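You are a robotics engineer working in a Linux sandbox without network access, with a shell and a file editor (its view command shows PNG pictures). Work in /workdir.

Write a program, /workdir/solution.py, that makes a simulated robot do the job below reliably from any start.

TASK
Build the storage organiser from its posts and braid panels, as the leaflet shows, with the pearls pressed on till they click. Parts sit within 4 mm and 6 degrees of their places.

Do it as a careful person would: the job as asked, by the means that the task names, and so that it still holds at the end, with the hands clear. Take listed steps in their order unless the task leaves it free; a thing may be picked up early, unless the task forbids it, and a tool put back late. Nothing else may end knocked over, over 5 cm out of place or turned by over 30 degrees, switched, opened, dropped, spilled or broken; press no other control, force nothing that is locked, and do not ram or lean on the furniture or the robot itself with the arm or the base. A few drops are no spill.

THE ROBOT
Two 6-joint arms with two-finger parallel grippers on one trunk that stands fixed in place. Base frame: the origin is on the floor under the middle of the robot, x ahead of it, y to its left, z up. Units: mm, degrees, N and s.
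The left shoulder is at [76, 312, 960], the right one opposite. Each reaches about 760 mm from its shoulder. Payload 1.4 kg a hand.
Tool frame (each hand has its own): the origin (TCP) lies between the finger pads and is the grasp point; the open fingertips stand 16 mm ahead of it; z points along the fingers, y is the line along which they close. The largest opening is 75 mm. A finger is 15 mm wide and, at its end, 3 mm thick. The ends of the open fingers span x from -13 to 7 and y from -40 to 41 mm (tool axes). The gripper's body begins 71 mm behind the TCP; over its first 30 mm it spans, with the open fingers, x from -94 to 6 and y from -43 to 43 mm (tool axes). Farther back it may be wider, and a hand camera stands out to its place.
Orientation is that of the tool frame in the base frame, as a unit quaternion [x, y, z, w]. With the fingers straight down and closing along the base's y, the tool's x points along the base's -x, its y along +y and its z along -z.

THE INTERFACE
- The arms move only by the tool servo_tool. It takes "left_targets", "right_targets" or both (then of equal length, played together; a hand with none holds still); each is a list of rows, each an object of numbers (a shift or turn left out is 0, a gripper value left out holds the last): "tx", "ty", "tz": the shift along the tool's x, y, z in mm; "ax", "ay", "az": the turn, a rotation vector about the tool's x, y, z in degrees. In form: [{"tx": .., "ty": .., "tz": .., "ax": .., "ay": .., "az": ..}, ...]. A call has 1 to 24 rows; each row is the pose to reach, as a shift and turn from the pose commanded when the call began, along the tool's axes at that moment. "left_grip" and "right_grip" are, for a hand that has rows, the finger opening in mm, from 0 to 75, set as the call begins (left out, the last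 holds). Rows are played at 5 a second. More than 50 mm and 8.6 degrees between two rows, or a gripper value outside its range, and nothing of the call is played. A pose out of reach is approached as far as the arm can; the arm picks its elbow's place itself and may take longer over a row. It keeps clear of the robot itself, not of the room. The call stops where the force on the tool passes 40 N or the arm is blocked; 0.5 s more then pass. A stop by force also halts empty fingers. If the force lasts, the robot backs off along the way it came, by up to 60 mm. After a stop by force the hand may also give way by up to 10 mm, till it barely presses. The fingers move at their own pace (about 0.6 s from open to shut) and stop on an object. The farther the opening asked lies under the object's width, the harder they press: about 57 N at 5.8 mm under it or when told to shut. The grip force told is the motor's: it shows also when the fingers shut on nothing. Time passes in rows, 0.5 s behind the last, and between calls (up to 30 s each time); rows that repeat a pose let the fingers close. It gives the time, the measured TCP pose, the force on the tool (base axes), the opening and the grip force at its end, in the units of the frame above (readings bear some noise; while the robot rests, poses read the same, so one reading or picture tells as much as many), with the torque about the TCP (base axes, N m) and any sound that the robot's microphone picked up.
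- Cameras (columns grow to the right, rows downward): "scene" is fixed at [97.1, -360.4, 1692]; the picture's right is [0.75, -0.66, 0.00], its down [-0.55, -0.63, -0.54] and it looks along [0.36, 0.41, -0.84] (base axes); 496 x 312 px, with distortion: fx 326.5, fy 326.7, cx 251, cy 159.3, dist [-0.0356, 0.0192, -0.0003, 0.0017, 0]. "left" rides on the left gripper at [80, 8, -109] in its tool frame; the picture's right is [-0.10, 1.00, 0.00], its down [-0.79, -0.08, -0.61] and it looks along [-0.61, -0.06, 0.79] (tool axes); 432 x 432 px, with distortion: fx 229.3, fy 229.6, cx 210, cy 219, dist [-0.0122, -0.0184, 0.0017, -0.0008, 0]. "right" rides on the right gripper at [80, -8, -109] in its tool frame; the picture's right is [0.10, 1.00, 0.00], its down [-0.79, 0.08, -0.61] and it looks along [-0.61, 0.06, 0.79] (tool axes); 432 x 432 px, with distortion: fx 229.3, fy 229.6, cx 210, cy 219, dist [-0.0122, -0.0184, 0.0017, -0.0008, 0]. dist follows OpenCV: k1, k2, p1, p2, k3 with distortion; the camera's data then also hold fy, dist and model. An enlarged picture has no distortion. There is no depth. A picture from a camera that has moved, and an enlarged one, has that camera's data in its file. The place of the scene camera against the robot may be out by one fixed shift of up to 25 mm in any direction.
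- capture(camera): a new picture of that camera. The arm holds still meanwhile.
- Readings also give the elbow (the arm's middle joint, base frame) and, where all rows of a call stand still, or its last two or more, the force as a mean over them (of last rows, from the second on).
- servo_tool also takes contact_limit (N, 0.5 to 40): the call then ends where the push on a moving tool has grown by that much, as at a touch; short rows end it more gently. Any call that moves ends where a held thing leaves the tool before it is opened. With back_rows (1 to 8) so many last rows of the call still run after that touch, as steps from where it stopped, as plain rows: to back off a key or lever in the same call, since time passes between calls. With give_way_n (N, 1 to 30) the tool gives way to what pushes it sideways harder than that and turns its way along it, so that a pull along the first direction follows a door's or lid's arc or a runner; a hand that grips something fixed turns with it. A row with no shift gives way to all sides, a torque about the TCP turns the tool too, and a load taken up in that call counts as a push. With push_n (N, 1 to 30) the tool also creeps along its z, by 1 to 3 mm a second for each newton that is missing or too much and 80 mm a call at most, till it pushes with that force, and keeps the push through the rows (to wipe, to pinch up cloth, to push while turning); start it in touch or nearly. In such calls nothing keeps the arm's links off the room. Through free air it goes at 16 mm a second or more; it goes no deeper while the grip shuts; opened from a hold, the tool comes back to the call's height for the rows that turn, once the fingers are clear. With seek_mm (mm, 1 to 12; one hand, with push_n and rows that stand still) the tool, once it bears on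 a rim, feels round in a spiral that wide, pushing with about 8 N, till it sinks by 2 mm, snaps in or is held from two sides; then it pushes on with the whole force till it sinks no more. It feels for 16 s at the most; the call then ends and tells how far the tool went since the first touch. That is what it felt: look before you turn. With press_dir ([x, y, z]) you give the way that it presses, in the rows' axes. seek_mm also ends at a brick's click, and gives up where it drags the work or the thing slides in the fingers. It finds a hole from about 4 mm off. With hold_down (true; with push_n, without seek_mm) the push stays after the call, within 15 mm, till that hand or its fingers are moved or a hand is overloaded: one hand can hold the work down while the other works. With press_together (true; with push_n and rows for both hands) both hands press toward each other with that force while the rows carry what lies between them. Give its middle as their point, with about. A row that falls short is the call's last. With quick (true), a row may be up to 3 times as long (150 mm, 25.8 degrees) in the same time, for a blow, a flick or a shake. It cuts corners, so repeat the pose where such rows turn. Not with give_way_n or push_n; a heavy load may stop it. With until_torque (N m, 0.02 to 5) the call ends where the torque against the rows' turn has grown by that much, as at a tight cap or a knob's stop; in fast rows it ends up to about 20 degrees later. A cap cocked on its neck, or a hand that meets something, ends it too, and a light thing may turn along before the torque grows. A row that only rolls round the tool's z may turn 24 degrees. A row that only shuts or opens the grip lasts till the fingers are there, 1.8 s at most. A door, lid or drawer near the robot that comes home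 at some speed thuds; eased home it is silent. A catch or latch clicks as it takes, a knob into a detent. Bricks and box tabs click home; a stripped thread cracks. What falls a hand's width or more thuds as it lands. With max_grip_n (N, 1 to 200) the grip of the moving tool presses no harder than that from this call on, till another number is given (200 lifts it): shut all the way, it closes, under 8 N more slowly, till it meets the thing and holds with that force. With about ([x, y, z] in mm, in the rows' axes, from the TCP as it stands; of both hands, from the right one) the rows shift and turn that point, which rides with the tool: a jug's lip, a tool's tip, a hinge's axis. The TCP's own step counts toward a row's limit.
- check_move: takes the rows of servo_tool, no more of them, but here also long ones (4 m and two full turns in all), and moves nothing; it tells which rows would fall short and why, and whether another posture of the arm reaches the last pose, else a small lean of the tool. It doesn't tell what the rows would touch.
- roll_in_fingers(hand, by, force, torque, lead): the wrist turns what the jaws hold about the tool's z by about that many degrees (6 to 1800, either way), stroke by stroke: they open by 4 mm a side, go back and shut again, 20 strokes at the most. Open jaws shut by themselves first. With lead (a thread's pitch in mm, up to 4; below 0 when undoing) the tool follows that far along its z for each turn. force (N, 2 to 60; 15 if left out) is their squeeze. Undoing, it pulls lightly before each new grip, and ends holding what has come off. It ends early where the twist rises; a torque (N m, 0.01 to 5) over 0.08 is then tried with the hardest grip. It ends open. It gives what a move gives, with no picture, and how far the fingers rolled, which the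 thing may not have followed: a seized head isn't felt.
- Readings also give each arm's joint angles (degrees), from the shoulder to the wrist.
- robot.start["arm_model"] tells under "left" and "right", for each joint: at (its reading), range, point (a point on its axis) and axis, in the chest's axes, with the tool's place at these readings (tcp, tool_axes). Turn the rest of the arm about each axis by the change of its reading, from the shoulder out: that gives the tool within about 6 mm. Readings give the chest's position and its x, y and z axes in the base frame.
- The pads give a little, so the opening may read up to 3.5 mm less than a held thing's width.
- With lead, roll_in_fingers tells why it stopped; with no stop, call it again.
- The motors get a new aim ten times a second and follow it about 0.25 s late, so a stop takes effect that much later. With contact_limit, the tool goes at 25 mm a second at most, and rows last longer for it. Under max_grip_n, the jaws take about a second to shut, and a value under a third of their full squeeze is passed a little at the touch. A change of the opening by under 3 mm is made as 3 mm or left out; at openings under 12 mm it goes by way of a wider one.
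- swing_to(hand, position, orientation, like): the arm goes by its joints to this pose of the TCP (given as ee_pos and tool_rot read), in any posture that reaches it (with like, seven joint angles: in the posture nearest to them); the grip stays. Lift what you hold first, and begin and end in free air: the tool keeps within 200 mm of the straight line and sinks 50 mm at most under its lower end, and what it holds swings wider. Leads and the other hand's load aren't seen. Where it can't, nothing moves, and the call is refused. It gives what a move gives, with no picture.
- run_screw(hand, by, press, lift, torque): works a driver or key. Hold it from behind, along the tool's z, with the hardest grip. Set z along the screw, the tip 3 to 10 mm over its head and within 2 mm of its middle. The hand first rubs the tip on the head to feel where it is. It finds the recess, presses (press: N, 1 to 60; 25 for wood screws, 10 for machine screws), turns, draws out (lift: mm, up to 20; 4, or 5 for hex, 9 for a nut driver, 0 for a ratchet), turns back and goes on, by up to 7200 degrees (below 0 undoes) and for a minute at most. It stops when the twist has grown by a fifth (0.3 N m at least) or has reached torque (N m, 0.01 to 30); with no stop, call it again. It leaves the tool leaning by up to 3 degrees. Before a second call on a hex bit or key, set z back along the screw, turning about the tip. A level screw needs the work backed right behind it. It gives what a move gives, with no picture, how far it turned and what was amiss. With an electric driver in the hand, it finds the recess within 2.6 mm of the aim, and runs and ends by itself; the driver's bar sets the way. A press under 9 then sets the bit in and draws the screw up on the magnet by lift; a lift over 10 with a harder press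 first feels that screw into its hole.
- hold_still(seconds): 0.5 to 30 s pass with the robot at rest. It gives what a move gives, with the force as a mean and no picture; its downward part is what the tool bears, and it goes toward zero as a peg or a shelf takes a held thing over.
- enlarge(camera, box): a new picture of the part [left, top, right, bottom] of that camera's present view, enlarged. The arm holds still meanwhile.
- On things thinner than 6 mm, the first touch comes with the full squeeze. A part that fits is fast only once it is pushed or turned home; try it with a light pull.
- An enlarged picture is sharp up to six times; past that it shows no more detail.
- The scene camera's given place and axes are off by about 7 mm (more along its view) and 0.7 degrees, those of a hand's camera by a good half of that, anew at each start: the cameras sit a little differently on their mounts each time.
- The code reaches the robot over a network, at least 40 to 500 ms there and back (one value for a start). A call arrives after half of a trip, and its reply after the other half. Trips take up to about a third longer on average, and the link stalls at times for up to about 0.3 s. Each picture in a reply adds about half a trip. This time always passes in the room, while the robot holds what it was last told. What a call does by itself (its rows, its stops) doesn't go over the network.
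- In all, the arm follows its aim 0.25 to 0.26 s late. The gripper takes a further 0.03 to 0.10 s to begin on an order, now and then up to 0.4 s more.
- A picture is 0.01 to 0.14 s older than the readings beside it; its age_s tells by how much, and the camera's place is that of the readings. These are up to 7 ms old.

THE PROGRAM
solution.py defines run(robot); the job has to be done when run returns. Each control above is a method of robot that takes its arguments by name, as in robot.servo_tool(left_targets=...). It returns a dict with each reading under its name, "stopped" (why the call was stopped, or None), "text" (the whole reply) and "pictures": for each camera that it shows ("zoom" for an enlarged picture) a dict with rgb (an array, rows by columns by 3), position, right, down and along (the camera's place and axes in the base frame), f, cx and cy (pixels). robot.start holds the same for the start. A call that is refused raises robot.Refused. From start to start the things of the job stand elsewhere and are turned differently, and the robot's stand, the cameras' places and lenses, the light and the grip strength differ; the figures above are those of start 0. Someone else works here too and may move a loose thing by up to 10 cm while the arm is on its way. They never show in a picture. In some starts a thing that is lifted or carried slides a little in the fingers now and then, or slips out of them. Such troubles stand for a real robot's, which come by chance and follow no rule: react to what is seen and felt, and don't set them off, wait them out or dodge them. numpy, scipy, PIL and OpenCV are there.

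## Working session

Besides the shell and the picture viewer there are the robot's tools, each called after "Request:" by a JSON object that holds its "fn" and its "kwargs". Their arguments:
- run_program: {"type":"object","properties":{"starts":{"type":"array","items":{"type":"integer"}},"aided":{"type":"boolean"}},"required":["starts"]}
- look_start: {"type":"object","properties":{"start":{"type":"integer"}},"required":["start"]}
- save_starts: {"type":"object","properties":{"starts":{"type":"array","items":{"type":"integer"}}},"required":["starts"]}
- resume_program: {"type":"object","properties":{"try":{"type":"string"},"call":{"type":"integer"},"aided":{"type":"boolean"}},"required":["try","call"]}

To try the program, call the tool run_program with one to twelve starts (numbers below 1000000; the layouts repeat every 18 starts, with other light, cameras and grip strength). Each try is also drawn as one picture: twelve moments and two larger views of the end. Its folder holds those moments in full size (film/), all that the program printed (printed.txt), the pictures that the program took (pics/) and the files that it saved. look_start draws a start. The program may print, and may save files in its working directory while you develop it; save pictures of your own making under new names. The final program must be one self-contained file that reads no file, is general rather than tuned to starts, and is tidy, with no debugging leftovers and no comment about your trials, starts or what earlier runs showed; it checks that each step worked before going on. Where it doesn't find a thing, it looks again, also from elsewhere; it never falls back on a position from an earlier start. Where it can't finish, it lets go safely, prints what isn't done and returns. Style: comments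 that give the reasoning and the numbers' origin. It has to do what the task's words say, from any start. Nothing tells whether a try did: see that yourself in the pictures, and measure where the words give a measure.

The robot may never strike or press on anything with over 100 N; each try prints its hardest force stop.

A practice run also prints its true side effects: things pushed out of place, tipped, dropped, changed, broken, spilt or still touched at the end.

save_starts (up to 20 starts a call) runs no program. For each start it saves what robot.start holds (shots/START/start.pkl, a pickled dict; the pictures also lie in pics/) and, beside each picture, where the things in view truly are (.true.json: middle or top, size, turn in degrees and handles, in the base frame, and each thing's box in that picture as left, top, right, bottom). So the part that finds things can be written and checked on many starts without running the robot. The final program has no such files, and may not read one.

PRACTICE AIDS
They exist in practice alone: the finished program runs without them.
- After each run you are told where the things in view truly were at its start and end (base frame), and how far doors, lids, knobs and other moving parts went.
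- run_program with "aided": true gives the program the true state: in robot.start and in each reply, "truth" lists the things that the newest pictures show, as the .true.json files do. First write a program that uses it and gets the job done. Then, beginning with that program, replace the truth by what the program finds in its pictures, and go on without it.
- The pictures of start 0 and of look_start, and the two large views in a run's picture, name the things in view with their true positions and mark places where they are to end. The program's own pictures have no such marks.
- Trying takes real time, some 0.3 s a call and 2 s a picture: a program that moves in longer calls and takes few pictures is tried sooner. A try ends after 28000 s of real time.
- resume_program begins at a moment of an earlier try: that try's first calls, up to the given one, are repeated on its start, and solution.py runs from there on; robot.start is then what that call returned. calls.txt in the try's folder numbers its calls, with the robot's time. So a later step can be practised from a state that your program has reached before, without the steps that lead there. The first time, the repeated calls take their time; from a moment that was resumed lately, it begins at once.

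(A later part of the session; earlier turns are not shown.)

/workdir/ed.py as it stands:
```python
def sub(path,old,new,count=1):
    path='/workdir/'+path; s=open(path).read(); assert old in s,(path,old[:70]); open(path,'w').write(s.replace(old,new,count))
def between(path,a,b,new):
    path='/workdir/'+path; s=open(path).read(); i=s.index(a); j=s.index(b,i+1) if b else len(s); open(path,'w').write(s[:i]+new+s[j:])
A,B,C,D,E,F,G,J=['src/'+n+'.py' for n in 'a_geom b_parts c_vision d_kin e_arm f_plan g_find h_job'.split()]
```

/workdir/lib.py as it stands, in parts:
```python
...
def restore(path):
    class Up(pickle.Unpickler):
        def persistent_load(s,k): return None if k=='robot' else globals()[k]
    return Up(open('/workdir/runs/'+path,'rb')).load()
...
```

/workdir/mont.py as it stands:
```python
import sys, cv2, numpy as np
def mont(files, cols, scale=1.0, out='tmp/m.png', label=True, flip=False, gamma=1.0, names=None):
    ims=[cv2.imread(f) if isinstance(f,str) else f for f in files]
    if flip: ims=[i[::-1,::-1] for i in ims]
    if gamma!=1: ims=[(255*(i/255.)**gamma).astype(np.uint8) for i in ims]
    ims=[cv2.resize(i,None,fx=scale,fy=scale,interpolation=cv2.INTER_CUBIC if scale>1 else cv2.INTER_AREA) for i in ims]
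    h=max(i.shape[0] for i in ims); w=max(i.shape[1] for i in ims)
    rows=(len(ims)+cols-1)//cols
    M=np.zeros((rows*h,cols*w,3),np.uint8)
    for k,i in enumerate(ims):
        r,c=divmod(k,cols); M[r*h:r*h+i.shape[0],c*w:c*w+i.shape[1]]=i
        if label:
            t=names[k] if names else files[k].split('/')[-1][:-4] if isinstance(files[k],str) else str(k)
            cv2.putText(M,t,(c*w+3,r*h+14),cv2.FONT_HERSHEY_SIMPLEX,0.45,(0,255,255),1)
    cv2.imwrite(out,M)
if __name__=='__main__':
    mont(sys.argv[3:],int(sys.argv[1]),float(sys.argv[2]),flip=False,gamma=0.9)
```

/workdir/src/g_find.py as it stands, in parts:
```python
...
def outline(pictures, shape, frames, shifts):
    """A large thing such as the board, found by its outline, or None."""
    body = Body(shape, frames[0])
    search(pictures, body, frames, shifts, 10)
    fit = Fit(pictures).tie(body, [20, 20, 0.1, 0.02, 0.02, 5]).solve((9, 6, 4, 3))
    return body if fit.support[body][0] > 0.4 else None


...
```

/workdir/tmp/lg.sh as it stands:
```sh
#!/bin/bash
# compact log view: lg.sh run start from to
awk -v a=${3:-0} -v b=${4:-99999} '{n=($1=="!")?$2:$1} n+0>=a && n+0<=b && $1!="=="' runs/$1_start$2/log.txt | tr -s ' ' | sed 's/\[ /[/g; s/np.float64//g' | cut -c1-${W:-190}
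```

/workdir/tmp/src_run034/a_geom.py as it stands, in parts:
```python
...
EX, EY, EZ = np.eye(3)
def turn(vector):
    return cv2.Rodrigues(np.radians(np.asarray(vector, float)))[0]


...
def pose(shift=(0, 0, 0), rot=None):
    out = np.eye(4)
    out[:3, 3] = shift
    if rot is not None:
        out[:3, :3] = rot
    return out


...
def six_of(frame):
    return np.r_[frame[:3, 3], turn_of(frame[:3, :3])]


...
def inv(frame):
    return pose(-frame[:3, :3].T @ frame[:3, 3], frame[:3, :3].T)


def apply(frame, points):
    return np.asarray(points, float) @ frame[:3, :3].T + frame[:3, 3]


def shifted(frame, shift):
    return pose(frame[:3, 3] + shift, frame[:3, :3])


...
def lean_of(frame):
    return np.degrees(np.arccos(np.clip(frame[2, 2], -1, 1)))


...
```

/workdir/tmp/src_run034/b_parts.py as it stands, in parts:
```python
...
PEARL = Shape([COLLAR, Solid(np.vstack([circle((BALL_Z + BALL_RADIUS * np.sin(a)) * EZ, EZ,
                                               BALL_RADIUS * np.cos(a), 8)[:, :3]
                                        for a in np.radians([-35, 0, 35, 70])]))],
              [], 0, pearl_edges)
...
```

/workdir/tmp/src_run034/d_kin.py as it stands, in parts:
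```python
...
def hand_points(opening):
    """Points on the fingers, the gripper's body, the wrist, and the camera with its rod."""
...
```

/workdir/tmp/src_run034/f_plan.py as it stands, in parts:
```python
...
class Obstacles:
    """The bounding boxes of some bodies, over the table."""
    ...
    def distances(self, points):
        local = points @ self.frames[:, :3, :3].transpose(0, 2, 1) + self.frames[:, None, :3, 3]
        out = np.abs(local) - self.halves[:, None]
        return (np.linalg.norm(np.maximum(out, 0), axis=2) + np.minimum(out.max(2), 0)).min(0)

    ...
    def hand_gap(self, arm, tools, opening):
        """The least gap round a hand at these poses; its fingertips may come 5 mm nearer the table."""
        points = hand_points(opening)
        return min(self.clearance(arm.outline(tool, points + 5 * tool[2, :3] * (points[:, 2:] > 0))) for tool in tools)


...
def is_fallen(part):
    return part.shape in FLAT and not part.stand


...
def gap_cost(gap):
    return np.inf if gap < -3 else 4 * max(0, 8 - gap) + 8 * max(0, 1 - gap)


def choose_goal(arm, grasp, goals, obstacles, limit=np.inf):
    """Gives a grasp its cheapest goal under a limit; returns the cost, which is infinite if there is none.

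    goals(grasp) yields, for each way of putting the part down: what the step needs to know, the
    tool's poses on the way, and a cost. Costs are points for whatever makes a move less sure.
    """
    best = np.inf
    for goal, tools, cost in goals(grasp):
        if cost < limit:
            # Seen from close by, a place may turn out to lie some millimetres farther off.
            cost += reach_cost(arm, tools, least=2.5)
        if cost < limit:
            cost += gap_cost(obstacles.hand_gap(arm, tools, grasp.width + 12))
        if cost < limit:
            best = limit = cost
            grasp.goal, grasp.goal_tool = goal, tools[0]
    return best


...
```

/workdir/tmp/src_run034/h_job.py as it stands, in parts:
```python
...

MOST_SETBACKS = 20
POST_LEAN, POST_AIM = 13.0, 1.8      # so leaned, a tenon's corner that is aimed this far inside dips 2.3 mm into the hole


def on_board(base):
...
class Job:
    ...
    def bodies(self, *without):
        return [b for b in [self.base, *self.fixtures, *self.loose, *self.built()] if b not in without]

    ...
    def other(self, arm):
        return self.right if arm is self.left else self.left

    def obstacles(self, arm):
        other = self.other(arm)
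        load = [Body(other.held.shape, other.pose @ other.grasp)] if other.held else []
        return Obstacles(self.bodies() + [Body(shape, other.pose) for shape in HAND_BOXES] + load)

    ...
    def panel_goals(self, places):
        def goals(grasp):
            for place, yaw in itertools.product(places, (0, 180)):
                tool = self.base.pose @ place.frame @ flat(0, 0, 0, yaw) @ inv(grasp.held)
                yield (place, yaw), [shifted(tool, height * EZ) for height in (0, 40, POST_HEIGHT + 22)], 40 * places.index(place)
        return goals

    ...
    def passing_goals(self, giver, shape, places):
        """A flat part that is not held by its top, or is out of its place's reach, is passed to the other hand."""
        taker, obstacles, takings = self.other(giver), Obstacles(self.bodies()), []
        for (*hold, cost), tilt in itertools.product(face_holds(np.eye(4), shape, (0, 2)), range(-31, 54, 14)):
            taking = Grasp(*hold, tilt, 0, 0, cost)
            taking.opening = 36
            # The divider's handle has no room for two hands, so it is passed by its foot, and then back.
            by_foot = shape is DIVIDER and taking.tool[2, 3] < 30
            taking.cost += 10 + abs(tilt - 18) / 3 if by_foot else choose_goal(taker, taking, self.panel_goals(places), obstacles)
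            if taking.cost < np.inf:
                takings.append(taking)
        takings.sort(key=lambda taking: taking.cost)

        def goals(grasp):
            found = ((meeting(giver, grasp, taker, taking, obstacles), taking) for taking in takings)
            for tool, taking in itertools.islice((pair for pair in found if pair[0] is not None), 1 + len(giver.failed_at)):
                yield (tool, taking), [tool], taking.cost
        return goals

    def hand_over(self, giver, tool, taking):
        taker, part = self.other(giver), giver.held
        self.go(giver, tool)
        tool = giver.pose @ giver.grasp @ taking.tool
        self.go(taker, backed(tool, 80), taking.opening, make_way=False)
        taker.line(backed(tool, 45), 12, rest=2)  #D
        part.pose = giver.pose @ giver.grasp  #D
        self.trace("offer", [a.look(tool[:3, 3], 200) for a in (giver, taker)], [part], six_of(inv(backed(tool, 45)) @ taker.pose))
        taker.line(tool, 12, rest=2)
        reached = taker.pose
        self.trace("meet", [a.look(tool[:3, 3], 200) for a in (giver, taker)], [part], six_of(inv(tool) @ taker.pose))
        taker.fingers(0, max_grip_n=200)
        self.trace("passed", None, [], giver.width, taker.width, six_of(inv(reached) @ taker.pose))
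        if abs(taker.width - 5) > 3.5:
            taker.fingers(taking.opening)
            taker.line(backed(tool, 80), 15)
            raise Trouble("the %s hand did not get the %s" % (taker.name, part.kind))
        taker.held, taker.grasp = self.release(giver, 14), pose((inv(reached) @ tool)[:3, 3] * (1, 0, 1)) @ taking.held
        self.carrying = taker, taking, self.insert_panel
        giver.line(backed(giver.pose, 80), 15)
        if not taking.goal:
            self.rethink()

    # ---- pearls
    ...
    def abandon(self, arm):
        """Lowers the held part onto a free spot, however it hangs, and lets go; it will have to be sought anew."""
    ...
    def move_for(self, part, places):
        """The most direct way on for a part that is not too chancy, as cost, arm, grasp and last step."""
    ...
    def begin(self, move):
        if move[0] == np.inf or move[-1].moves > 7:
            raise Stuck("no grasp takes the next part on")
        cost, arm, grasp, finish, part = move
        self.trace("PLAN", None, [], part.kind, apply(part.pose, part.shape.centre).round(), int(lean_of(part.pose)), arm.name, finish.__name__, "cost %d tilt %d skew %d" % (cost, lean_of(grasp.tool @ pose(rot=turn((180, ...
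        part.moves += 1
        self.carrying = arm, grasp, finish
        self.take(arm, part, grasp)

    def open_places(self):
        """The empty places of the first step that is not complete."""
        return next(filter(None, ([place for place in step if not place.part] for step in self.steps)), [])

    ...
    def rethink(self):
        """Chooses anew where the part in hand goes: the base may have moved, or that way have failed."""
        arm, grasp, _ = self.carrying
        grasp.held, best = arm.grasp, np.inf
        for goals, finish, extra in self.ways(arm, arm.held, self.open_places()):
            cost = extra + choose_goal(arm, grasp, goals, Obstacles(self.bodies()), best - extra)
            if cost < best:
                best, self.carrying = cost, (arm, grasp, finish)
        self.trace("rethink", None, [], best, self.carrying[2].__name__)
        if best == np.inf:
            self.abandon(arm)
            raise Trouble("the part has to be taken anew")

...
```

```bash
cd /workdir; for d in runs/028_start*/ runs/030_start*/ runs/034_start*/; do grep -A4 "PLAN divider" $d/log.txt | grep -E "PLAN divider|eased|took|TROUBLE" | tr -s ' ' | sed "s/^/${d:5:11}/" | grep -v "skew 0" | grep -A3 PLAN | cut -c1-215; done
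```

```text
028_start15 545 PLAN divider [ 633. -340. 803.] 0 right insert_panel cost 56 tilt 52 skew 24 [0. 0.]
028_start15 551 took divider 21.3 [ 2. 0.1 1.8 -0. -0.1 0.1]
028_start15 553 TROUBLE the fingers did not get the divider
028_start15 569 PLAN divider [ 631. -341. 804.] 0 right insert_panel cost 67 tilt 52 skew 24 [0. 0.]
028_start15 576 took divider 5.2 [0.3 0.3 0.1 0.3 0. 0.1]
030_start19 438 PLAN divider [ 583. -237. 803.] 0 right insert_panel cost 32 tilt 39 skew 8 [0. 0.]
030_start19 449 eased 6.4 [ -8.8 3.4 -15.3 -0.7 0.8 0.1] None
030_start19 451 took divider 5.6 [ 0.1 -1. 0.2 -0.1 0.1 0. ]
030_start20 441 PLAN divider [ 633. -333. 802.] 0 right insert_panel cost 46 tilt 52 skew 16 [0. 0.]
030_start20 452 eased 5.9 [-17.9 3.8 -12.8 -0.5 -0.1 1.6] stopped in row 17 (right hand): the held thing left the tool; the commanded pose is now the measured one
030_start20 454 took divider 5.6 [-1. -1. 0.2 0. -0.2 -0. ]
030_start23 443 PLAN divider [ 582. -239. 802.] 0 right insert_panel cost 19 tilt 39 skew 8 [0. 0.]
030_start23 454 eased 6.0 [ -8. 0.1 -12.1 -0.8 1.1 -3.2] None
030_start23 456 took divider 5.5 [ 1.1 1.8 2.7 -0.3 0.1 0.1]
030_start24 525 PLAN divider [ 633. -285. 803.] 0 right insert_panel cost 48 tilt 52 skew 24 [0. 0.]
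030_start24 535 eased 10.5 [-17.2 -1.9 -14. 0.4 0.4 -0.6] stopped in row 22 (right hand): the held thing left the tool; the commanded pose is now the measured one
030_start24 537 took divider 6.1 [ 3.6 2.3 3.5 -0.3 0. 0.4]
030_start29 453 PLAN divider [ 583. -233. 802.] 0 right insert_panel cost 22 tilt 25 skew 8 [0. 0.]
030_start29 462 eased 5.9 [ -6.9 0.8 -18.7 0.1 0.1 -0.2] None
030_start29 464 took divider 5.3 [ 1.4 1.3 3.8 -0.3 0.1 0.1]
030_start30 596 PLAN divider [ 584. -288. 803.] 0 right insert_panel cost 28 tilt 19 skew 14 [0. 0.]
030_start30 607 eased 6.0 [ -6.7 -2.5 -19.6 -0.2 0.2 -0.3] None
030_start30 609 took divider 5.4 [ 0.1 1.1 0.5 0.1 -0.1 -0.1]
030_start31 509 PLAN divider [ 580. -287. 803.] 0 right insert_panel cost 28 tilt 19 skew 14 [0. 0.]
030_start31 520 eased 6.2 [ -5.8 1. -17.9 0.1 0. -0.2] None
030_start31 522 took divider 6.2 [-0.8 -0.8 0.8 -0. 0. 0.1]
030_start34 469 PLAN divider [ 585. -287. 803.] 0 right insert_panel cost 35 tilt 19 skew 14 [0. 0.]
030_start34 480 eased 6.0 [ -5.9 1.7 -19.2 0.2 -0.1 -0.1] None
030_start34 482 took divider 6.0 [ 0.3 -0. 1.4 0.1 0. 0.1]
030_start35 448 PLAN divider [ 586. -288. 803.] 1 right insert_panel cost 39 tilt 19 skew 14 [0. 0.]
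030_start35 459 eased 5.9 [ -4.1 0.1 -15.4 -0.8 0.2 0.1] None
030_start35 461 took divider 5.2 [ 0.1 1.1 -0.1 -0.1 -0.1 -0. ]
034_start37 584 PLAN divider [ 585. -237. 802.] 0 right insert_panel cost 31 tilt 31 skew 16 [0. 0.] 6
034_start37 593 eased 6.1 [ -9.8 1.5 -17.5 -0.3 0.4 -0.1] None
034_start37 595 took divider 5.4 [-0.1 2.1 0.2 -0.3 0. 0. ]
034_start39 675 PLAN divider [ 634. -237. 804.] 4 right insert_panel cost 70 tilt 50 skew 24 [0. 0.] 6
034_start39 683 eased 0.0 [-18. 4.7 -11.2 -1. -0.7 0.2] stopped in row 21 (right hand): the held thing left the tool; the commanded pose is now the measured one
034_start39 685 took divider 0.0 [-1. -0.3 0.4 0.2 -0. -0.2]
034_start39 838 PLAN divider [ 634. -237. 803.] 5 right insert_panel cost 74 tilt 50 skew 30 [0. 0.] 6
034_start39 843 TROUBLE the right arm did not get there: stopped in row 4 (right hand): the held thing left the tool; the commanded pose is now the measured one
034_start41 517 PLAN divider [ 582. -238. 803.] 1 right insert_panel cost 26 tilt 32 skew 8 [0. 0.] 6
034_start41 526 eased 6.2 [-10.5 -0.3 -18.2 -0.1 0.3 -0.4] None
034_start41 528 took divider 5.5 [-0.8 0.6 0.6 -0.2 0. 0.1]
034_start42 583 PLAN divider [ 631. -285. 801.] 0 right insert_panel cost 50 tilt 52 skew 24 [0. 0.] 6
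034_start42 592 eased 19.6 [-10.4 2.8 -13.5 -0.5 1.6 0.3] None
034_start42 594 took divider 14.8 [ 0.7 -2.3 1.4 0.2 -0.2 -0.3]
034_start42 597 TROUBLE the fingers did not get the divider
034_start42 612 PLAN divider [ 632. -286. 805.] 4 right insert_panel cost 79 tilt 44 skew 38 [0. 0.] 6
034_start42 618 eased 0.0 [-14.1 -0.1 -16. 0.1 0.3 0.2] stopped in row 21 (right hand): the held thing left the tool; the commanded pose is now the measured one
034_start42 620 took divider 0.0 [-0.5 1.1 0.3 0.1 -0.2 0.2]
034_start42 646 PLAN divider [ 597. -277. 779.] 73 right insert_panel cost 47 tilt 78 skew 24 [0. 0.] 6
034_start42 651 TROUBLE the divider is not where it was
034_start42 670 TROUBLE the divider is not where it was
034_start42 688 took divider 11.6 [-0.9 -1.4 2.5 0.2 0. 0.2]
034_start44 619 PLAN divider [ 582. -286. 802.] 0 right insert_panel cost 28 tilt 19 skew 14 [0. 0.] 6
034_start44 628 eased 6.1 [ -4.9 1. -17. -0.7 0.1 0.4] None
034_start44 630 took divider 5.4 [-0.6 0.2 0.3 -0. -0.1 0. ]sed: -e expression #1, char 16: unknown option to 's'
sed: -e expression #1, char 16: unknown option to 's'
sed: -e expression #1, char 16: unknown option to 's'
sed: -e expression #1, char 16: unknown option to 's'
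sed: -e expression #1, char 16: unknown option to 's'
```

```bash
cd /workdir; for d in runs/030_start*/ runs/034_start*/; do n=$(basename $d); awk -v n=$n '/PLAN (red|green)/{on=0; if ($0 !~ /skew (0|8) /) {on=1; printf "\n%s %s", n, $0}} on&&/eased/{printf " | eased %s %s",$3,(index($0,"left the")?"LEFT":"")} on&&/took/{printf " took %s",$5; t=1} on&&/TROUBLE/{printf " TR:%s",substr($0,index($0,"TROUBLE")+8,25)} /PLAN (div|pea)/{on=0}' $d/log.txt; done | tr -s ' ' | sed 's/insert_panel//; s/panel//; s/PLAN//; s/_start/ /' | cut -c1-170
```

```text
030 19 349  red  [ 582. -111. 781.] 2 right  cost 28 tilt 32 skew 16 [-50. -50.] | eased 6.4 LEFT took 5.6
030 20 348  red  [ 632. -208. 780.] 2 right  cost 39 tilt 39 skew 16 [-50. -50.] | eased 6.1 LEFT took 5.6
030 21 363  red  [ 633. -111. 781.] 3 right  cost 46 tilt 53 skew 16 [-50. -50.] | eased 6.1 took 5.4
030 21 460  green  [ 566. -112. 781.] 3 left  cost 40 tilt 52 skew 16 [ 0. 100.] | eased 15.0 took 8.5
030 23 350  red  [ 582. -113. 780.] 2 right  cost 31 tilt 25 skew 16 [-50. -50.] | eased 6.2 took 5.5
030 24 437  red  [ 633. -159. 779.] 2 right  cost 39 tilt 46 skew 16 [-50. -50.] | eased 5.4 LEFT took 5.4
030 29 367  red  [ 581. -107. 781.] 2 right  cost 27 tilt 25 skew 16 [-50. -50.] | eased 6.3 LEFT took 6.3
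030 30 439  red  [ 587. -160. 778.] 1 right  cost 28 tilt 32 skew 16 [-50. -50.] | eased 6.0 LEFT took 5.4
030 34 380  red  [ 583. -162. 781.] 2 right  cost 34 tilt 25 skew 16 [-50. -50.] | eased 6.2 took 5.4
030 35 358  red  [ 584. -162. 780.] 2 right  cost 29 tilt 32 skew 16 [-50. -50.] | eased 5.9 LEFT took 5.5
034 37 492  red  [ 585. -111. 780.] 2 right  cost 30 tilt 24 skew 16 [-50. -50.] 6 | eased 6.1 took 5.4
034 38 541  red  [ 632. -207. 779.] 2 right  cost 31 tilt 39 skew 16 [-50. -50.] 6 | eased 6.0 took 5.6 TR:injected
034 39 590  red  [ 632. -110. 781.] 2 right  cost 42 tilt 47 skew 16 [-50. -50.] 6 | eased 12.6 took 7.6
034 41 418  red  [ 582. -113. 781.] 1 right  cost 26 tilt 25 skew 16 [-50. -50.] 6 | eased 6.2 took 6.2
034 42 449  red  [ 631. -159. 781.] 2 right  cost 32 tilt 40 skew 16 [-50. -50.] 6 | eased 5.6 LEFT took 5.6
034 47 427  red  [ 582. -108. 779.] 1 right  cost 26 tilt 25 skew 16 [-50. -50.] 6 | eased 6.1 took 5.5
```

```bash
cd /workdir; W=175 tmp/lg.sh 034 43 580 650; grep -E "sticks" runs/034_start4[45]/log.txt
```

```text
 580 find base 0.74 2788 [0.1 -1.6 0. 0. 0.1 -0.2]
 580 found [('green panel', [364.0, -216.0, 767.0], 89)] []
 580 found [] []
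 580 PLAN green panel [364. -216. 767.] 89 right hand_over cost 170 tilt 18 skew 0 [430. -50.] 62.0
 582 refind 0.86 146 [-1.3 -0.1 -0.6 0.1 0.3 0.4]
 585 took green panel 61.2 [0.5 1.8 1.2 -0.3 0.1 0.1]
 592 offer [1.9 0.7 1.3 -0.1 0.5 0.2]
 595 meet [1.8 0.4 0.8 -0.1 0.5 0.2]
 596 passed 61.2 5.3 [0.1 2.1 0.6 -0.6 -0.2 -0. ]
 605 inspect 0.81 1113 0.79 174 [-1.6 0.9 -0.2 -0.1 0. -0.3] [-0.2 -0.3 -0.7 -0.1 -0. -0. ]
 608 inspect 0.83 743 0.82 177 [1.1 1.4 -0.2 0. -0. 0.6] [-0. -0.1 -0.2 -0.1 0.1 0.1]
 614 inspect 0.85 663 0.71 120 [-0.6 -0.7 -0.1 -0. 0.1 0. ] [-0.1 0.2 -0.5 0.2 -0. -0.1]
 614 panel [-0.4 0. -0.4 0.2] [-3.4 -3.5] [-10. -9.8] [-10.7 -10.2]
 615 panel home [-54.1 -56.9] [-5.2 3.9 15.1]
 617 inspect 0.66 477 0.57 43 [1.2 1.4 -1.6 0.4 0.1 0.1] [-0.1 0.2 -0.3 -0.8 0.1 0.3]
 618 TROUBLE the green panel sticks in its grooves
 635 find base 0.74 2888 [1. -2.6 -0. 0. 0.1 -0.2]
 635 found [] []
 635 found [] []
 635 rethink 90.0 hand_over
 644 offer [-1. -3.4 0.1 0.6 0.1 -0. ]
 647 meet [-2.5 -2.7 1.6 0.6 -0.5 0.1]
 648 passed 5.3 5.3 [0.3 4.3 0.1 -1. 0.2 0. ]
runs/034_start44/log.txt:   567 TROUBLE the green panel sticks in its grooves
runs/034_start45/log.txt:   504 TROUBLE the green panel sticks in its grooves
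```

```bash
cd /workdir; W=150 tmp/lg.sh 034 44 560 567; W=150 tmp/lg.sh 034 45 497 504; python3 mont.py 4 0.65 runs/034_start43/d0614{a,b}.jpg runs/034_start43/d0617{a,b}.jpg runs/034_start44/d0566{a,b}.jpg runs/034_start45/d0503{a,b}.jpg
```

```text
 563 inspect 0.92 824 0.84 192 [0. -0.2 0.1 -0. -0. -0.1] [0. -0.1 0.1 -0.1 0.1 -0. ]
 563 panel [-0.5 0.5 -0.5 0.4] [-2.9 -3.3] [-8.2 -8.4] [-8.2 -8.6]
 564 panel home [-55.2 -56.8] [-3.8 -2. 28.1]
 566 inspect 0.64 637 0.76 135 [-4.8 -2.8 -5. 0.1 0.3 -0.2] [0.6 -1.8 1.4 0.8 -0.9 0.6]
 567 TROUBLE the green panel sticks in its grooves
 500 inspect 0.86 675 0.71 123 [-0.2 0.2 -0.1 -0. -0. -0.1] [0.7 0.3 -0.5 0.2 -0.4 0.2]
 500 panel [-0.4 0. -0.4 -0.3] [-2.1 -1.7] [-10.2 -9.7] [-10.7 -9.7]
 501 panel home [-53.1 -57.9] [-14. 4.6 25.9]
 503 inspect 0.64 414 0.59 46 [2.6 -1.6 -2.9 -0. -0. -0.4] [1.6 3.7 0.1 1.4 -0.6 0.7]
 504 TROUBLE the green panel sticks in its grooves
```

View /workdir/tmp/m.png

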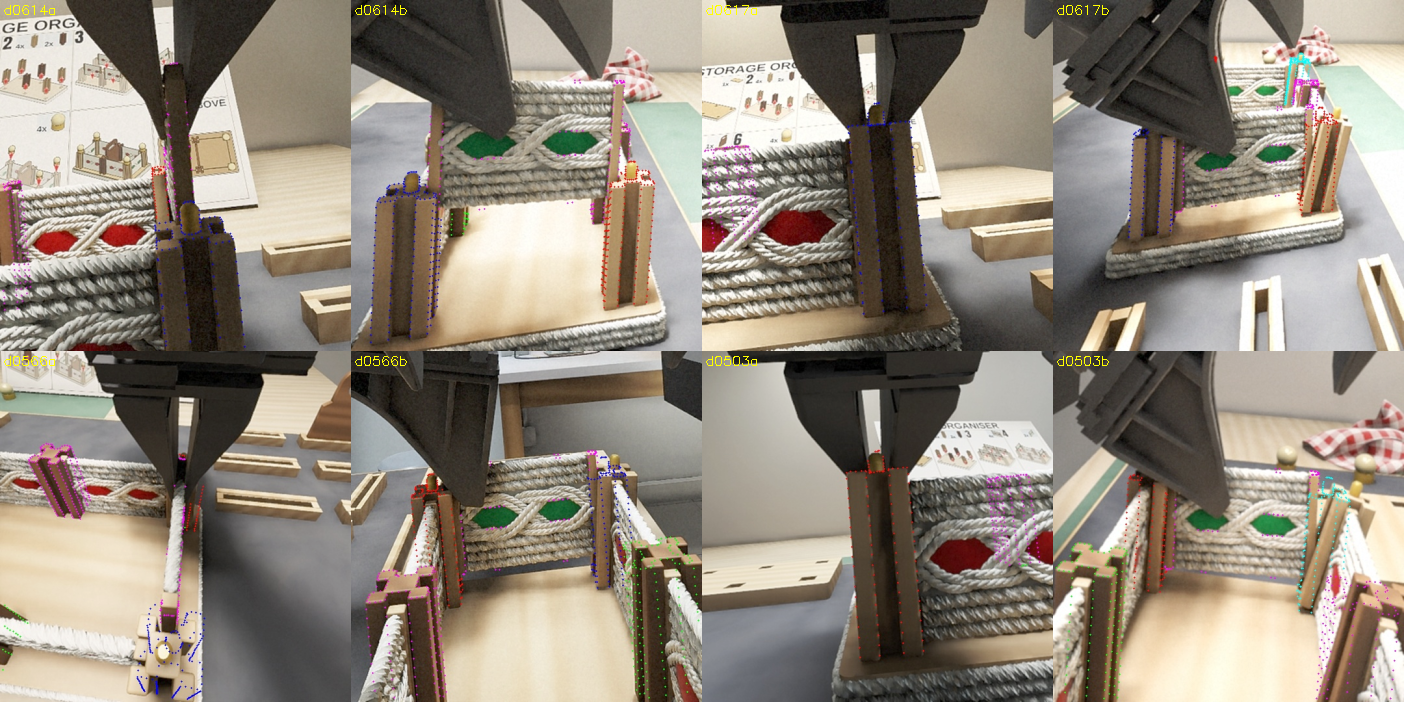

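```bash
cd /workdir; cat > tmp/a5.py <<'E'
from lib import *
import glob
for s,c in ((43,580),(44,540),(45,480)):
    f=min(glob.glob('runs/034_start%d/state*.pkl'%s),key=lambda f:abs(int(f.split('state')[1][:-4])-c))
    job=restore(f[5:]); part=[p for p in job.loose if is_fallen(p)]; print(f,len(part))
    if not part: continue
    cost,arm,grasp,fin=job.move_for(part[0],job.open_places()); tool,t=grasp.goal; taker=job.other(arm)
    ob=Obstacles(job.bodies()); print(round(cost),arm.name,round(t.cost),six_of(inv(t.held)).round(),'gap',[round(ob.hand_gap(taker,[shifted(t.goal_tool,h*EZ)],18),1) for h in (0,5,10,15)],t.goal[0].frame[:2,3],round(lean_of(t.goal_tool@pose(rot=turn((180,0,0))))))
E
timeout 300 python3 tmp/a5.py; grep -h "PLAN green" runs/034_start4[45]/log.txt | cut -c1-120
```

```text
runs/034_start43/state580.pkl 1
170 right 70 [ -0.  22.  48.  96.  96. -48.] gap [np.float64(-2.1), np.float64(-2.1), np.float64(-2.0), np.float64(-0.8)] [   0. -100.] 53
runs/034_start44/state525.pkl 1
195 left 78 [  -0.   22.   55. -122.  122.   12.] gap [np.float64(-2.1), np.float64(-2.1), np.float64(-1.4), np.float64(-1.4)] [   0. -100.] 11
runs/034_start45/state467.pkl 1
170 right 70 [ -0.  22.  48.  96.  96. -48.] gap [np.float64(-2.0), np.float64(-2.0), np.float64(-2.0), np.float64(-0.7)] [  0. 100.] 53
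   468 PLAN green panel [ 451. -286.  780.] 2 right insert_panel cost 2 tilt 24 skew 0 [  0. 100.] 6
   498 PLAN green panel [ 516. -161.  781.] 3 right insert_panel cost 3 tilt 18 skew 0 [   0. -100.] 6
   525 PLAN green panel [ 313. -152.  752.] 89 left hand_over cost 194 tilt 17 skew 0 [360.   0.] 62.0
   438 PLAN green panel [ 397. -388.  781.] 1 right insert_panel cost 6 tilt 18 skew 0 [  0. 100.] 6
   467 PLAN green panel [ 391. -237.  768.] 90 right hand_over cost 169 tilt 18 skew 0 [430. -50.] 62.0
   557 PLAN green panel [ 466. -264.  781.] 1 right insert_panel cost 3 tilt 18 skew 0 [   0. -100.] 6
```

```bash
cd /workdir; python3 - <<'E'
from ed import *
sub(F,"            cost += gap_cost(obstacles.hand_gap(arm, tools, grasp.width + 12))\n",
"""            cost += gap_cost(min(obstacles.hand_gap(arm, tools, min(75, grasp.width + 12)),
                                 obstacles.hand_gap(arm, tools[:1], grasp.width)))
""")
between(J,"            # The divider's handle has no room for two hands","        takings.sort(","""            # From a hold that leads nowhere, such as the divider's foot, the part can still be passed back.
            cost = choose_goal(taker, taking, self.panel_goals(places), obstacles)
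            taking.cost += cost if taking.goal else 100 + abs(tilt - 18) / 3
            takings.append(taking)
""")
sub(J,"""        if not taking.goal:
            self.rethink()
""","""        part.moves += 1
        if not taking.goal:
            self.rethink()
""")
sub(J,"        if best == np.inf:\n            self.abandon(arm)","        if best == np.inf or arm.held.moves > MOST_MOVES:\n            self.abandon(arm)")
sub(J,"move[-1].moves > 7","move[-1].moves > MOST_MOVES")
sub(J,"\n\nMOST_SETBACKS = 20\n","MOST_SETBACKS, MOST_MOVES = 20, 8    # in all, and of one part, before the job is given up\n")
E
W=150 tmp/lg.sh 034 38 228 256; W=150 tmp/lg.sh 034 38 408 446 | grep -v inspect;  W=150 tmp/lg.sh 034 40 335 370
```

```text
 231 post [-40.5 4.3] [0.1 2.6 -2.9] [-0.3 2.9 0.3] 0.7 [0.9 3.1 1.4] side [0.5 -0.7 5.7] down [0.1 -1. 5.5] 0.3 up [-0.6 -1.2 9.1] home [0.8 -0.4 11.
 233 inspect 0.91 121 0.85 126 [-0.6 0.6 -1.2 0.1 0.1 0.2] [0.3 -0.2 -1.5 -0. 0.2 0.1]
 233 seated [0.1 0.2 -0.2 0.2 0.1 -0.6]
 235 PLAN pearl [358. 307. 759.] 88 left set_down cost 48 tilt 19 skew 0 [443. 198.] 23
 241 refind 0.81 72 [-1.7 1.7 1.9 -0.1 0. 0. ]
 242 TROUBLE something holds the left hand back
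 256 gone light post [352.6 166.5 791.4]
 256 found [('light post', [399.0, 174.0, 759.0], 90)] []
 256 found [] []
 256 PLAN light post [399. 174. 759.] 90 left insert_post cost 15 tilt 14 skew 0 [50. -100.] 22
 415 panel failed [-0.1 -0.6 0. -0.6] [-0.9 0.2]
 424 panel failed [0. -0.2 0.1 -0.2] [-0.2 0.3]
 431 panel failed [0.3 0.1 0.3 0.1] [-0.6 0.1]
 437 panel failed [-0.2 0. -0. 0. ] [-0.7 0.2]
 445 panel [-0.5 0.3 -0.2 0.3] [-1. -1.1] [-1.4 -0.4] [0.3 0.3]
 445 panel failed [-0.5 0.3 -0.2 0.3] [-1. -1.1]
 446 TROUBLE the red panel does not go into its grooves
 338 post [-223. 2.7] [1.4 -0.9 -3. ] [1.1 2. 1.4] 4.8 side [1.2 0.8 1.7] down [0.1 1.3 2.8] 10.9 up [-0.1 -0.2 3.4]
 342 inspect 0.90 1268 0.85 398 [-0.7 0.8 -0.2 0.3 -0.1 -0.8] [-0.9 -0.5 -0.1 -0. 1.7 -0.1]
 345 inspect 0.99 155 0.92 249 [-0. 1.1 0.2 0. 0. 0.2] [-0.6 0.3 0.2 -0.2 -0.4 0.2]
 350 post [-225.5 2.5] [1. -1.9 -3.7] [1.5 2.6 2.8] 1.3 side [0.7 -1.6 3.1] down [0.3 -1.4 3.6] 4.9 up [-0.4 -0.8 5.1] home [0.8 0.5 14.6] 9.1
 353 inspect 0.89 983 0.89 310 [-1.4 -1.6 -1.9 -0.1 0.1 -0.4] [0.7 -0.1 -0.7 0.1 0.1 0.1]
 353 seated [-0.1 -0.4 0.1 -0.6 -0.1 0.8]
 354 TROUBLE the way is out of the left arm's reach
```

```bash
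cd /workdir; W=200 tmp/lg.sh 034 38 392 425 | cut -c1-150; python3 mont.py 4 0.65 runs/034_start38/d0241a.jpg runs/034_start38/d0412{a,b}.jpg runs/034_start38/d0445{a,b}.jpg  runs/034_start38/d0256a.jpg runs/034_start40/d0353{a,b}.jpg
```

```text
 396 inspect 0.51 762 0.82 214 [2. 1. 1.9 0.5 -0.1 0.3] [-0.2 -0.5 2.9 0.4 -0.1 -0.1]
 399 inspect 0.54 565 0.77 222 [-0.2 -1.6 -1.1 0. 0.1 -0.4] [0.1 1.1 0.4 0.1 -0.3 -0. ]
 401 panel failed [0. 0.5 -0.4 0.5] [2.6 6.5]
 410 inspect 0.63 687 0.69 191 [-0. -1.2 -0.2 -0. 0.1 -0.2] [-0.2 5.6 -0.7 0.2 0.6 0. ]
 415 panel failed [-0.1 -0.6 0. -0.6] [-0.9 0.2]
 420 inspect 0.55 602 0.65 166 [0.6 1.2 1.4 0. -0.1 0.3] [-0.3 6.3 2.7 -0.3 0.6 0.4]
 424 panel failed [0. -0.2 0.1 -0.2] [-0.2 0.3][ WARN:0@0.020] global loadsave.cpp:275 findDecoder imread_('runs/034_start38/d0412a.jpg'): can't open/read file: check file path/integrity
[ WARN:0@0.020] global loadsave.cpp:275 findDecoder imread_('runs/034_start38/d0412b.jpg'): can't open/read file: check file path/integrity
Traceback (most recent call last):
  File "/workdir/mont.py", line 17, in <module>
    mont(sys.argv[3:],int(sys.argv[1]),float(sys.argv[2]),flip=False,gamma=0.9)
    ~~~~^^^^^^^^^^^^^^^^^^^^^^^^^^^^^^^^^^^^^^^^^^^^^^^^^^^^^^^^^^^^^^^^^^^^^^^
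  File "/workdir/mont.py", line 5, in mont
    if gamma!=1: ims=[(255*(i/255.)**gamma).astype(np.uint8) for i in ims]
                            ~^~~~~
TypeError: unsupported operand type(s) for /: 'NoneType' and 'float'
```

View /workdir/tmp/m.png

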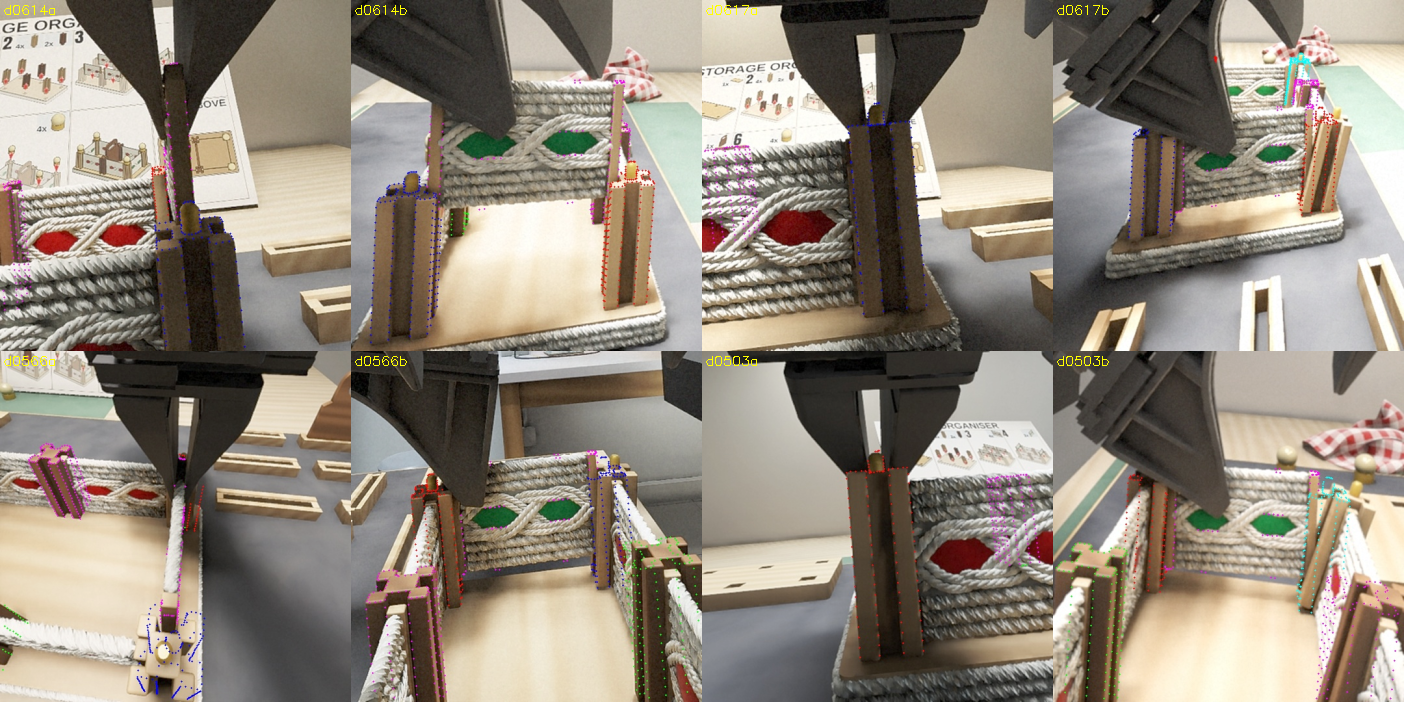

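```bash
cd /workdir; W=200 tmp/lg.sh 034 38 446 475 | cut -c1-150; python3 mont.py 4 0.65 runs/034_start38/d0241a.jpg runs/034_start38/d0256a.jpg runs/034_start38/d0396{a,b}.jpg runs/034_start38/d0410{a,b}.jpg runs/034_start38/d0445{a,b}.jpg
```

```text
 446 TROUBLE the red panel does not go into its grooves
 462 find base 0.68 3255 [-7.5 -6.9 0.1 0.4 0. -3.7]
 462 found [] []
 462 found [] []
 462 rethink 0 insert_panel
 468 inspect 0.82 1229 0.68 174 [-1.7 3.5 0.6 -0.3 0.2 -1.1] [0.9 -11. 1.5 0.1 0.7 -2. ]
 472 inspect 0.86 1030 0.79 229 [2.3 -1.9 0.2 -0.1 0.1 0.4] [-0.7 -1.4 -0.5 0.7 -0.7 1.2]
```

View /workdir/tmp/m.png

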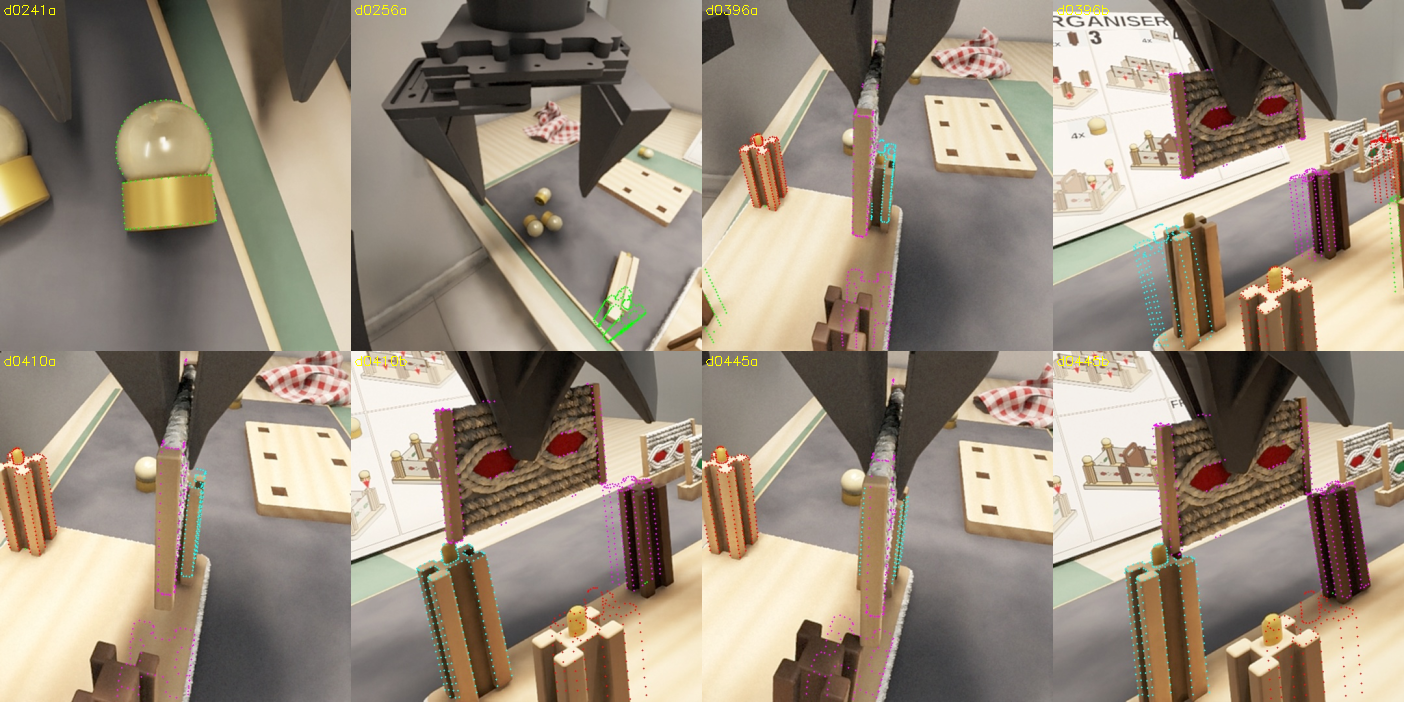

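```bash
cd /workdir; cat runs/030_start*/log.txt runs/034_start*/log.txt | awk '$2=="inspect" {b=($4>400?"big":($4>100?"mid":"small")); h[b" "int($3*20)/20]++} END{for(k in h) print k,h[k]}' | sort | awk '{printf "%s%s:%s ",($1!=p?"\n"$1" ":""),$2,$3; p=$1}'; echo; grep -E "inspect 0\.(5|6[0-5])[0-9]? [0-9]{3,4} " runs/030_start*/log.txt runs/034_start*/log.txt | awk '$5>400{print $1,$2,$4,$5}' | sed 's/runs.//; s/.log.txt//' | tr '\n' ';'; cat > tmp/a6.py <<'E'
from lib import *
job=restore('034_start38/state235.pkl'); part=min([p for p in job.loose if p.shape is PEARL],key=lambda p:np.linalg.norm(apply(p.pose,PEARL.centre)[:2]-(358,307)))
cost,arm,g,fin=job.move_for(part,[]); print(cost,six_of(g.tool).round(),g.opening)
pts=hand_points(g.opening)
for b in job.bodies(part,job.board):
    o=arm.outline(g.tool,pts); d=Obstacles([b]).distances(o)
    if d.min()<25: print(b.kind,apply(b.pose,b.shape.centre).round(),d.min().round(1),apply(inv(g.tool),o[d.argmin()]).round())
E
timeout 100 python3 tmp/a6.py; sed -n 242,244p runs/034_start38/calls.txt | cut -c1-300
```

```text
big 0.5:3 0.55:4 0.6:11 0.65:14 0.7:12 0.75:11 0.8:53 0.85:205 0.9:217 0.95:9 
mid 0.5:1 0.65:3 0.7:1 0.75:20 0.8:65 0.85:101 0.9:101 0.95:56 1:26 
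small 0.55:1 0.6:1 0.65:1 0.75:4 0.8:6 0.85:9 0.9:7 0.95:13 1:172 
030_start21: 428 0.65 715;030_start32: 524 0.51 916;030_start32: 529 0.57 1188;030_start32: 561 0.61 1137;030_start32: 613 0.57 1000;030_start32: 661 0.61 462;034_start38: 396 0.51 762;034_start38: 399 0.54 565;034_start38: 410 0.63 687;034_start38: 420 0.55 602;034_start38: 428 0.60 605;034_start38: 435 0.63 639;034_start38: 441 0.61 651;034_start44: 566 0.64 637;034_start45: 503 0.64 414;034_start45: 543 0.61 969;034_start45: 573 0.63 745;034_start45: 605 0.62 984;034_start45: 656 0.56 419;48.3472174589009 [ 357.  305.  769. -131. -102.  -23.] 45.0
light post [353. 166. 791.] 11.4 [-94.  26. -71.]
pearl [400. 292. 759.] 3.1 [ 7. 25.  7.]
242 394.3 s servo_tool
243 395.9 s hold_still
244 398.1 s servo_tool
```

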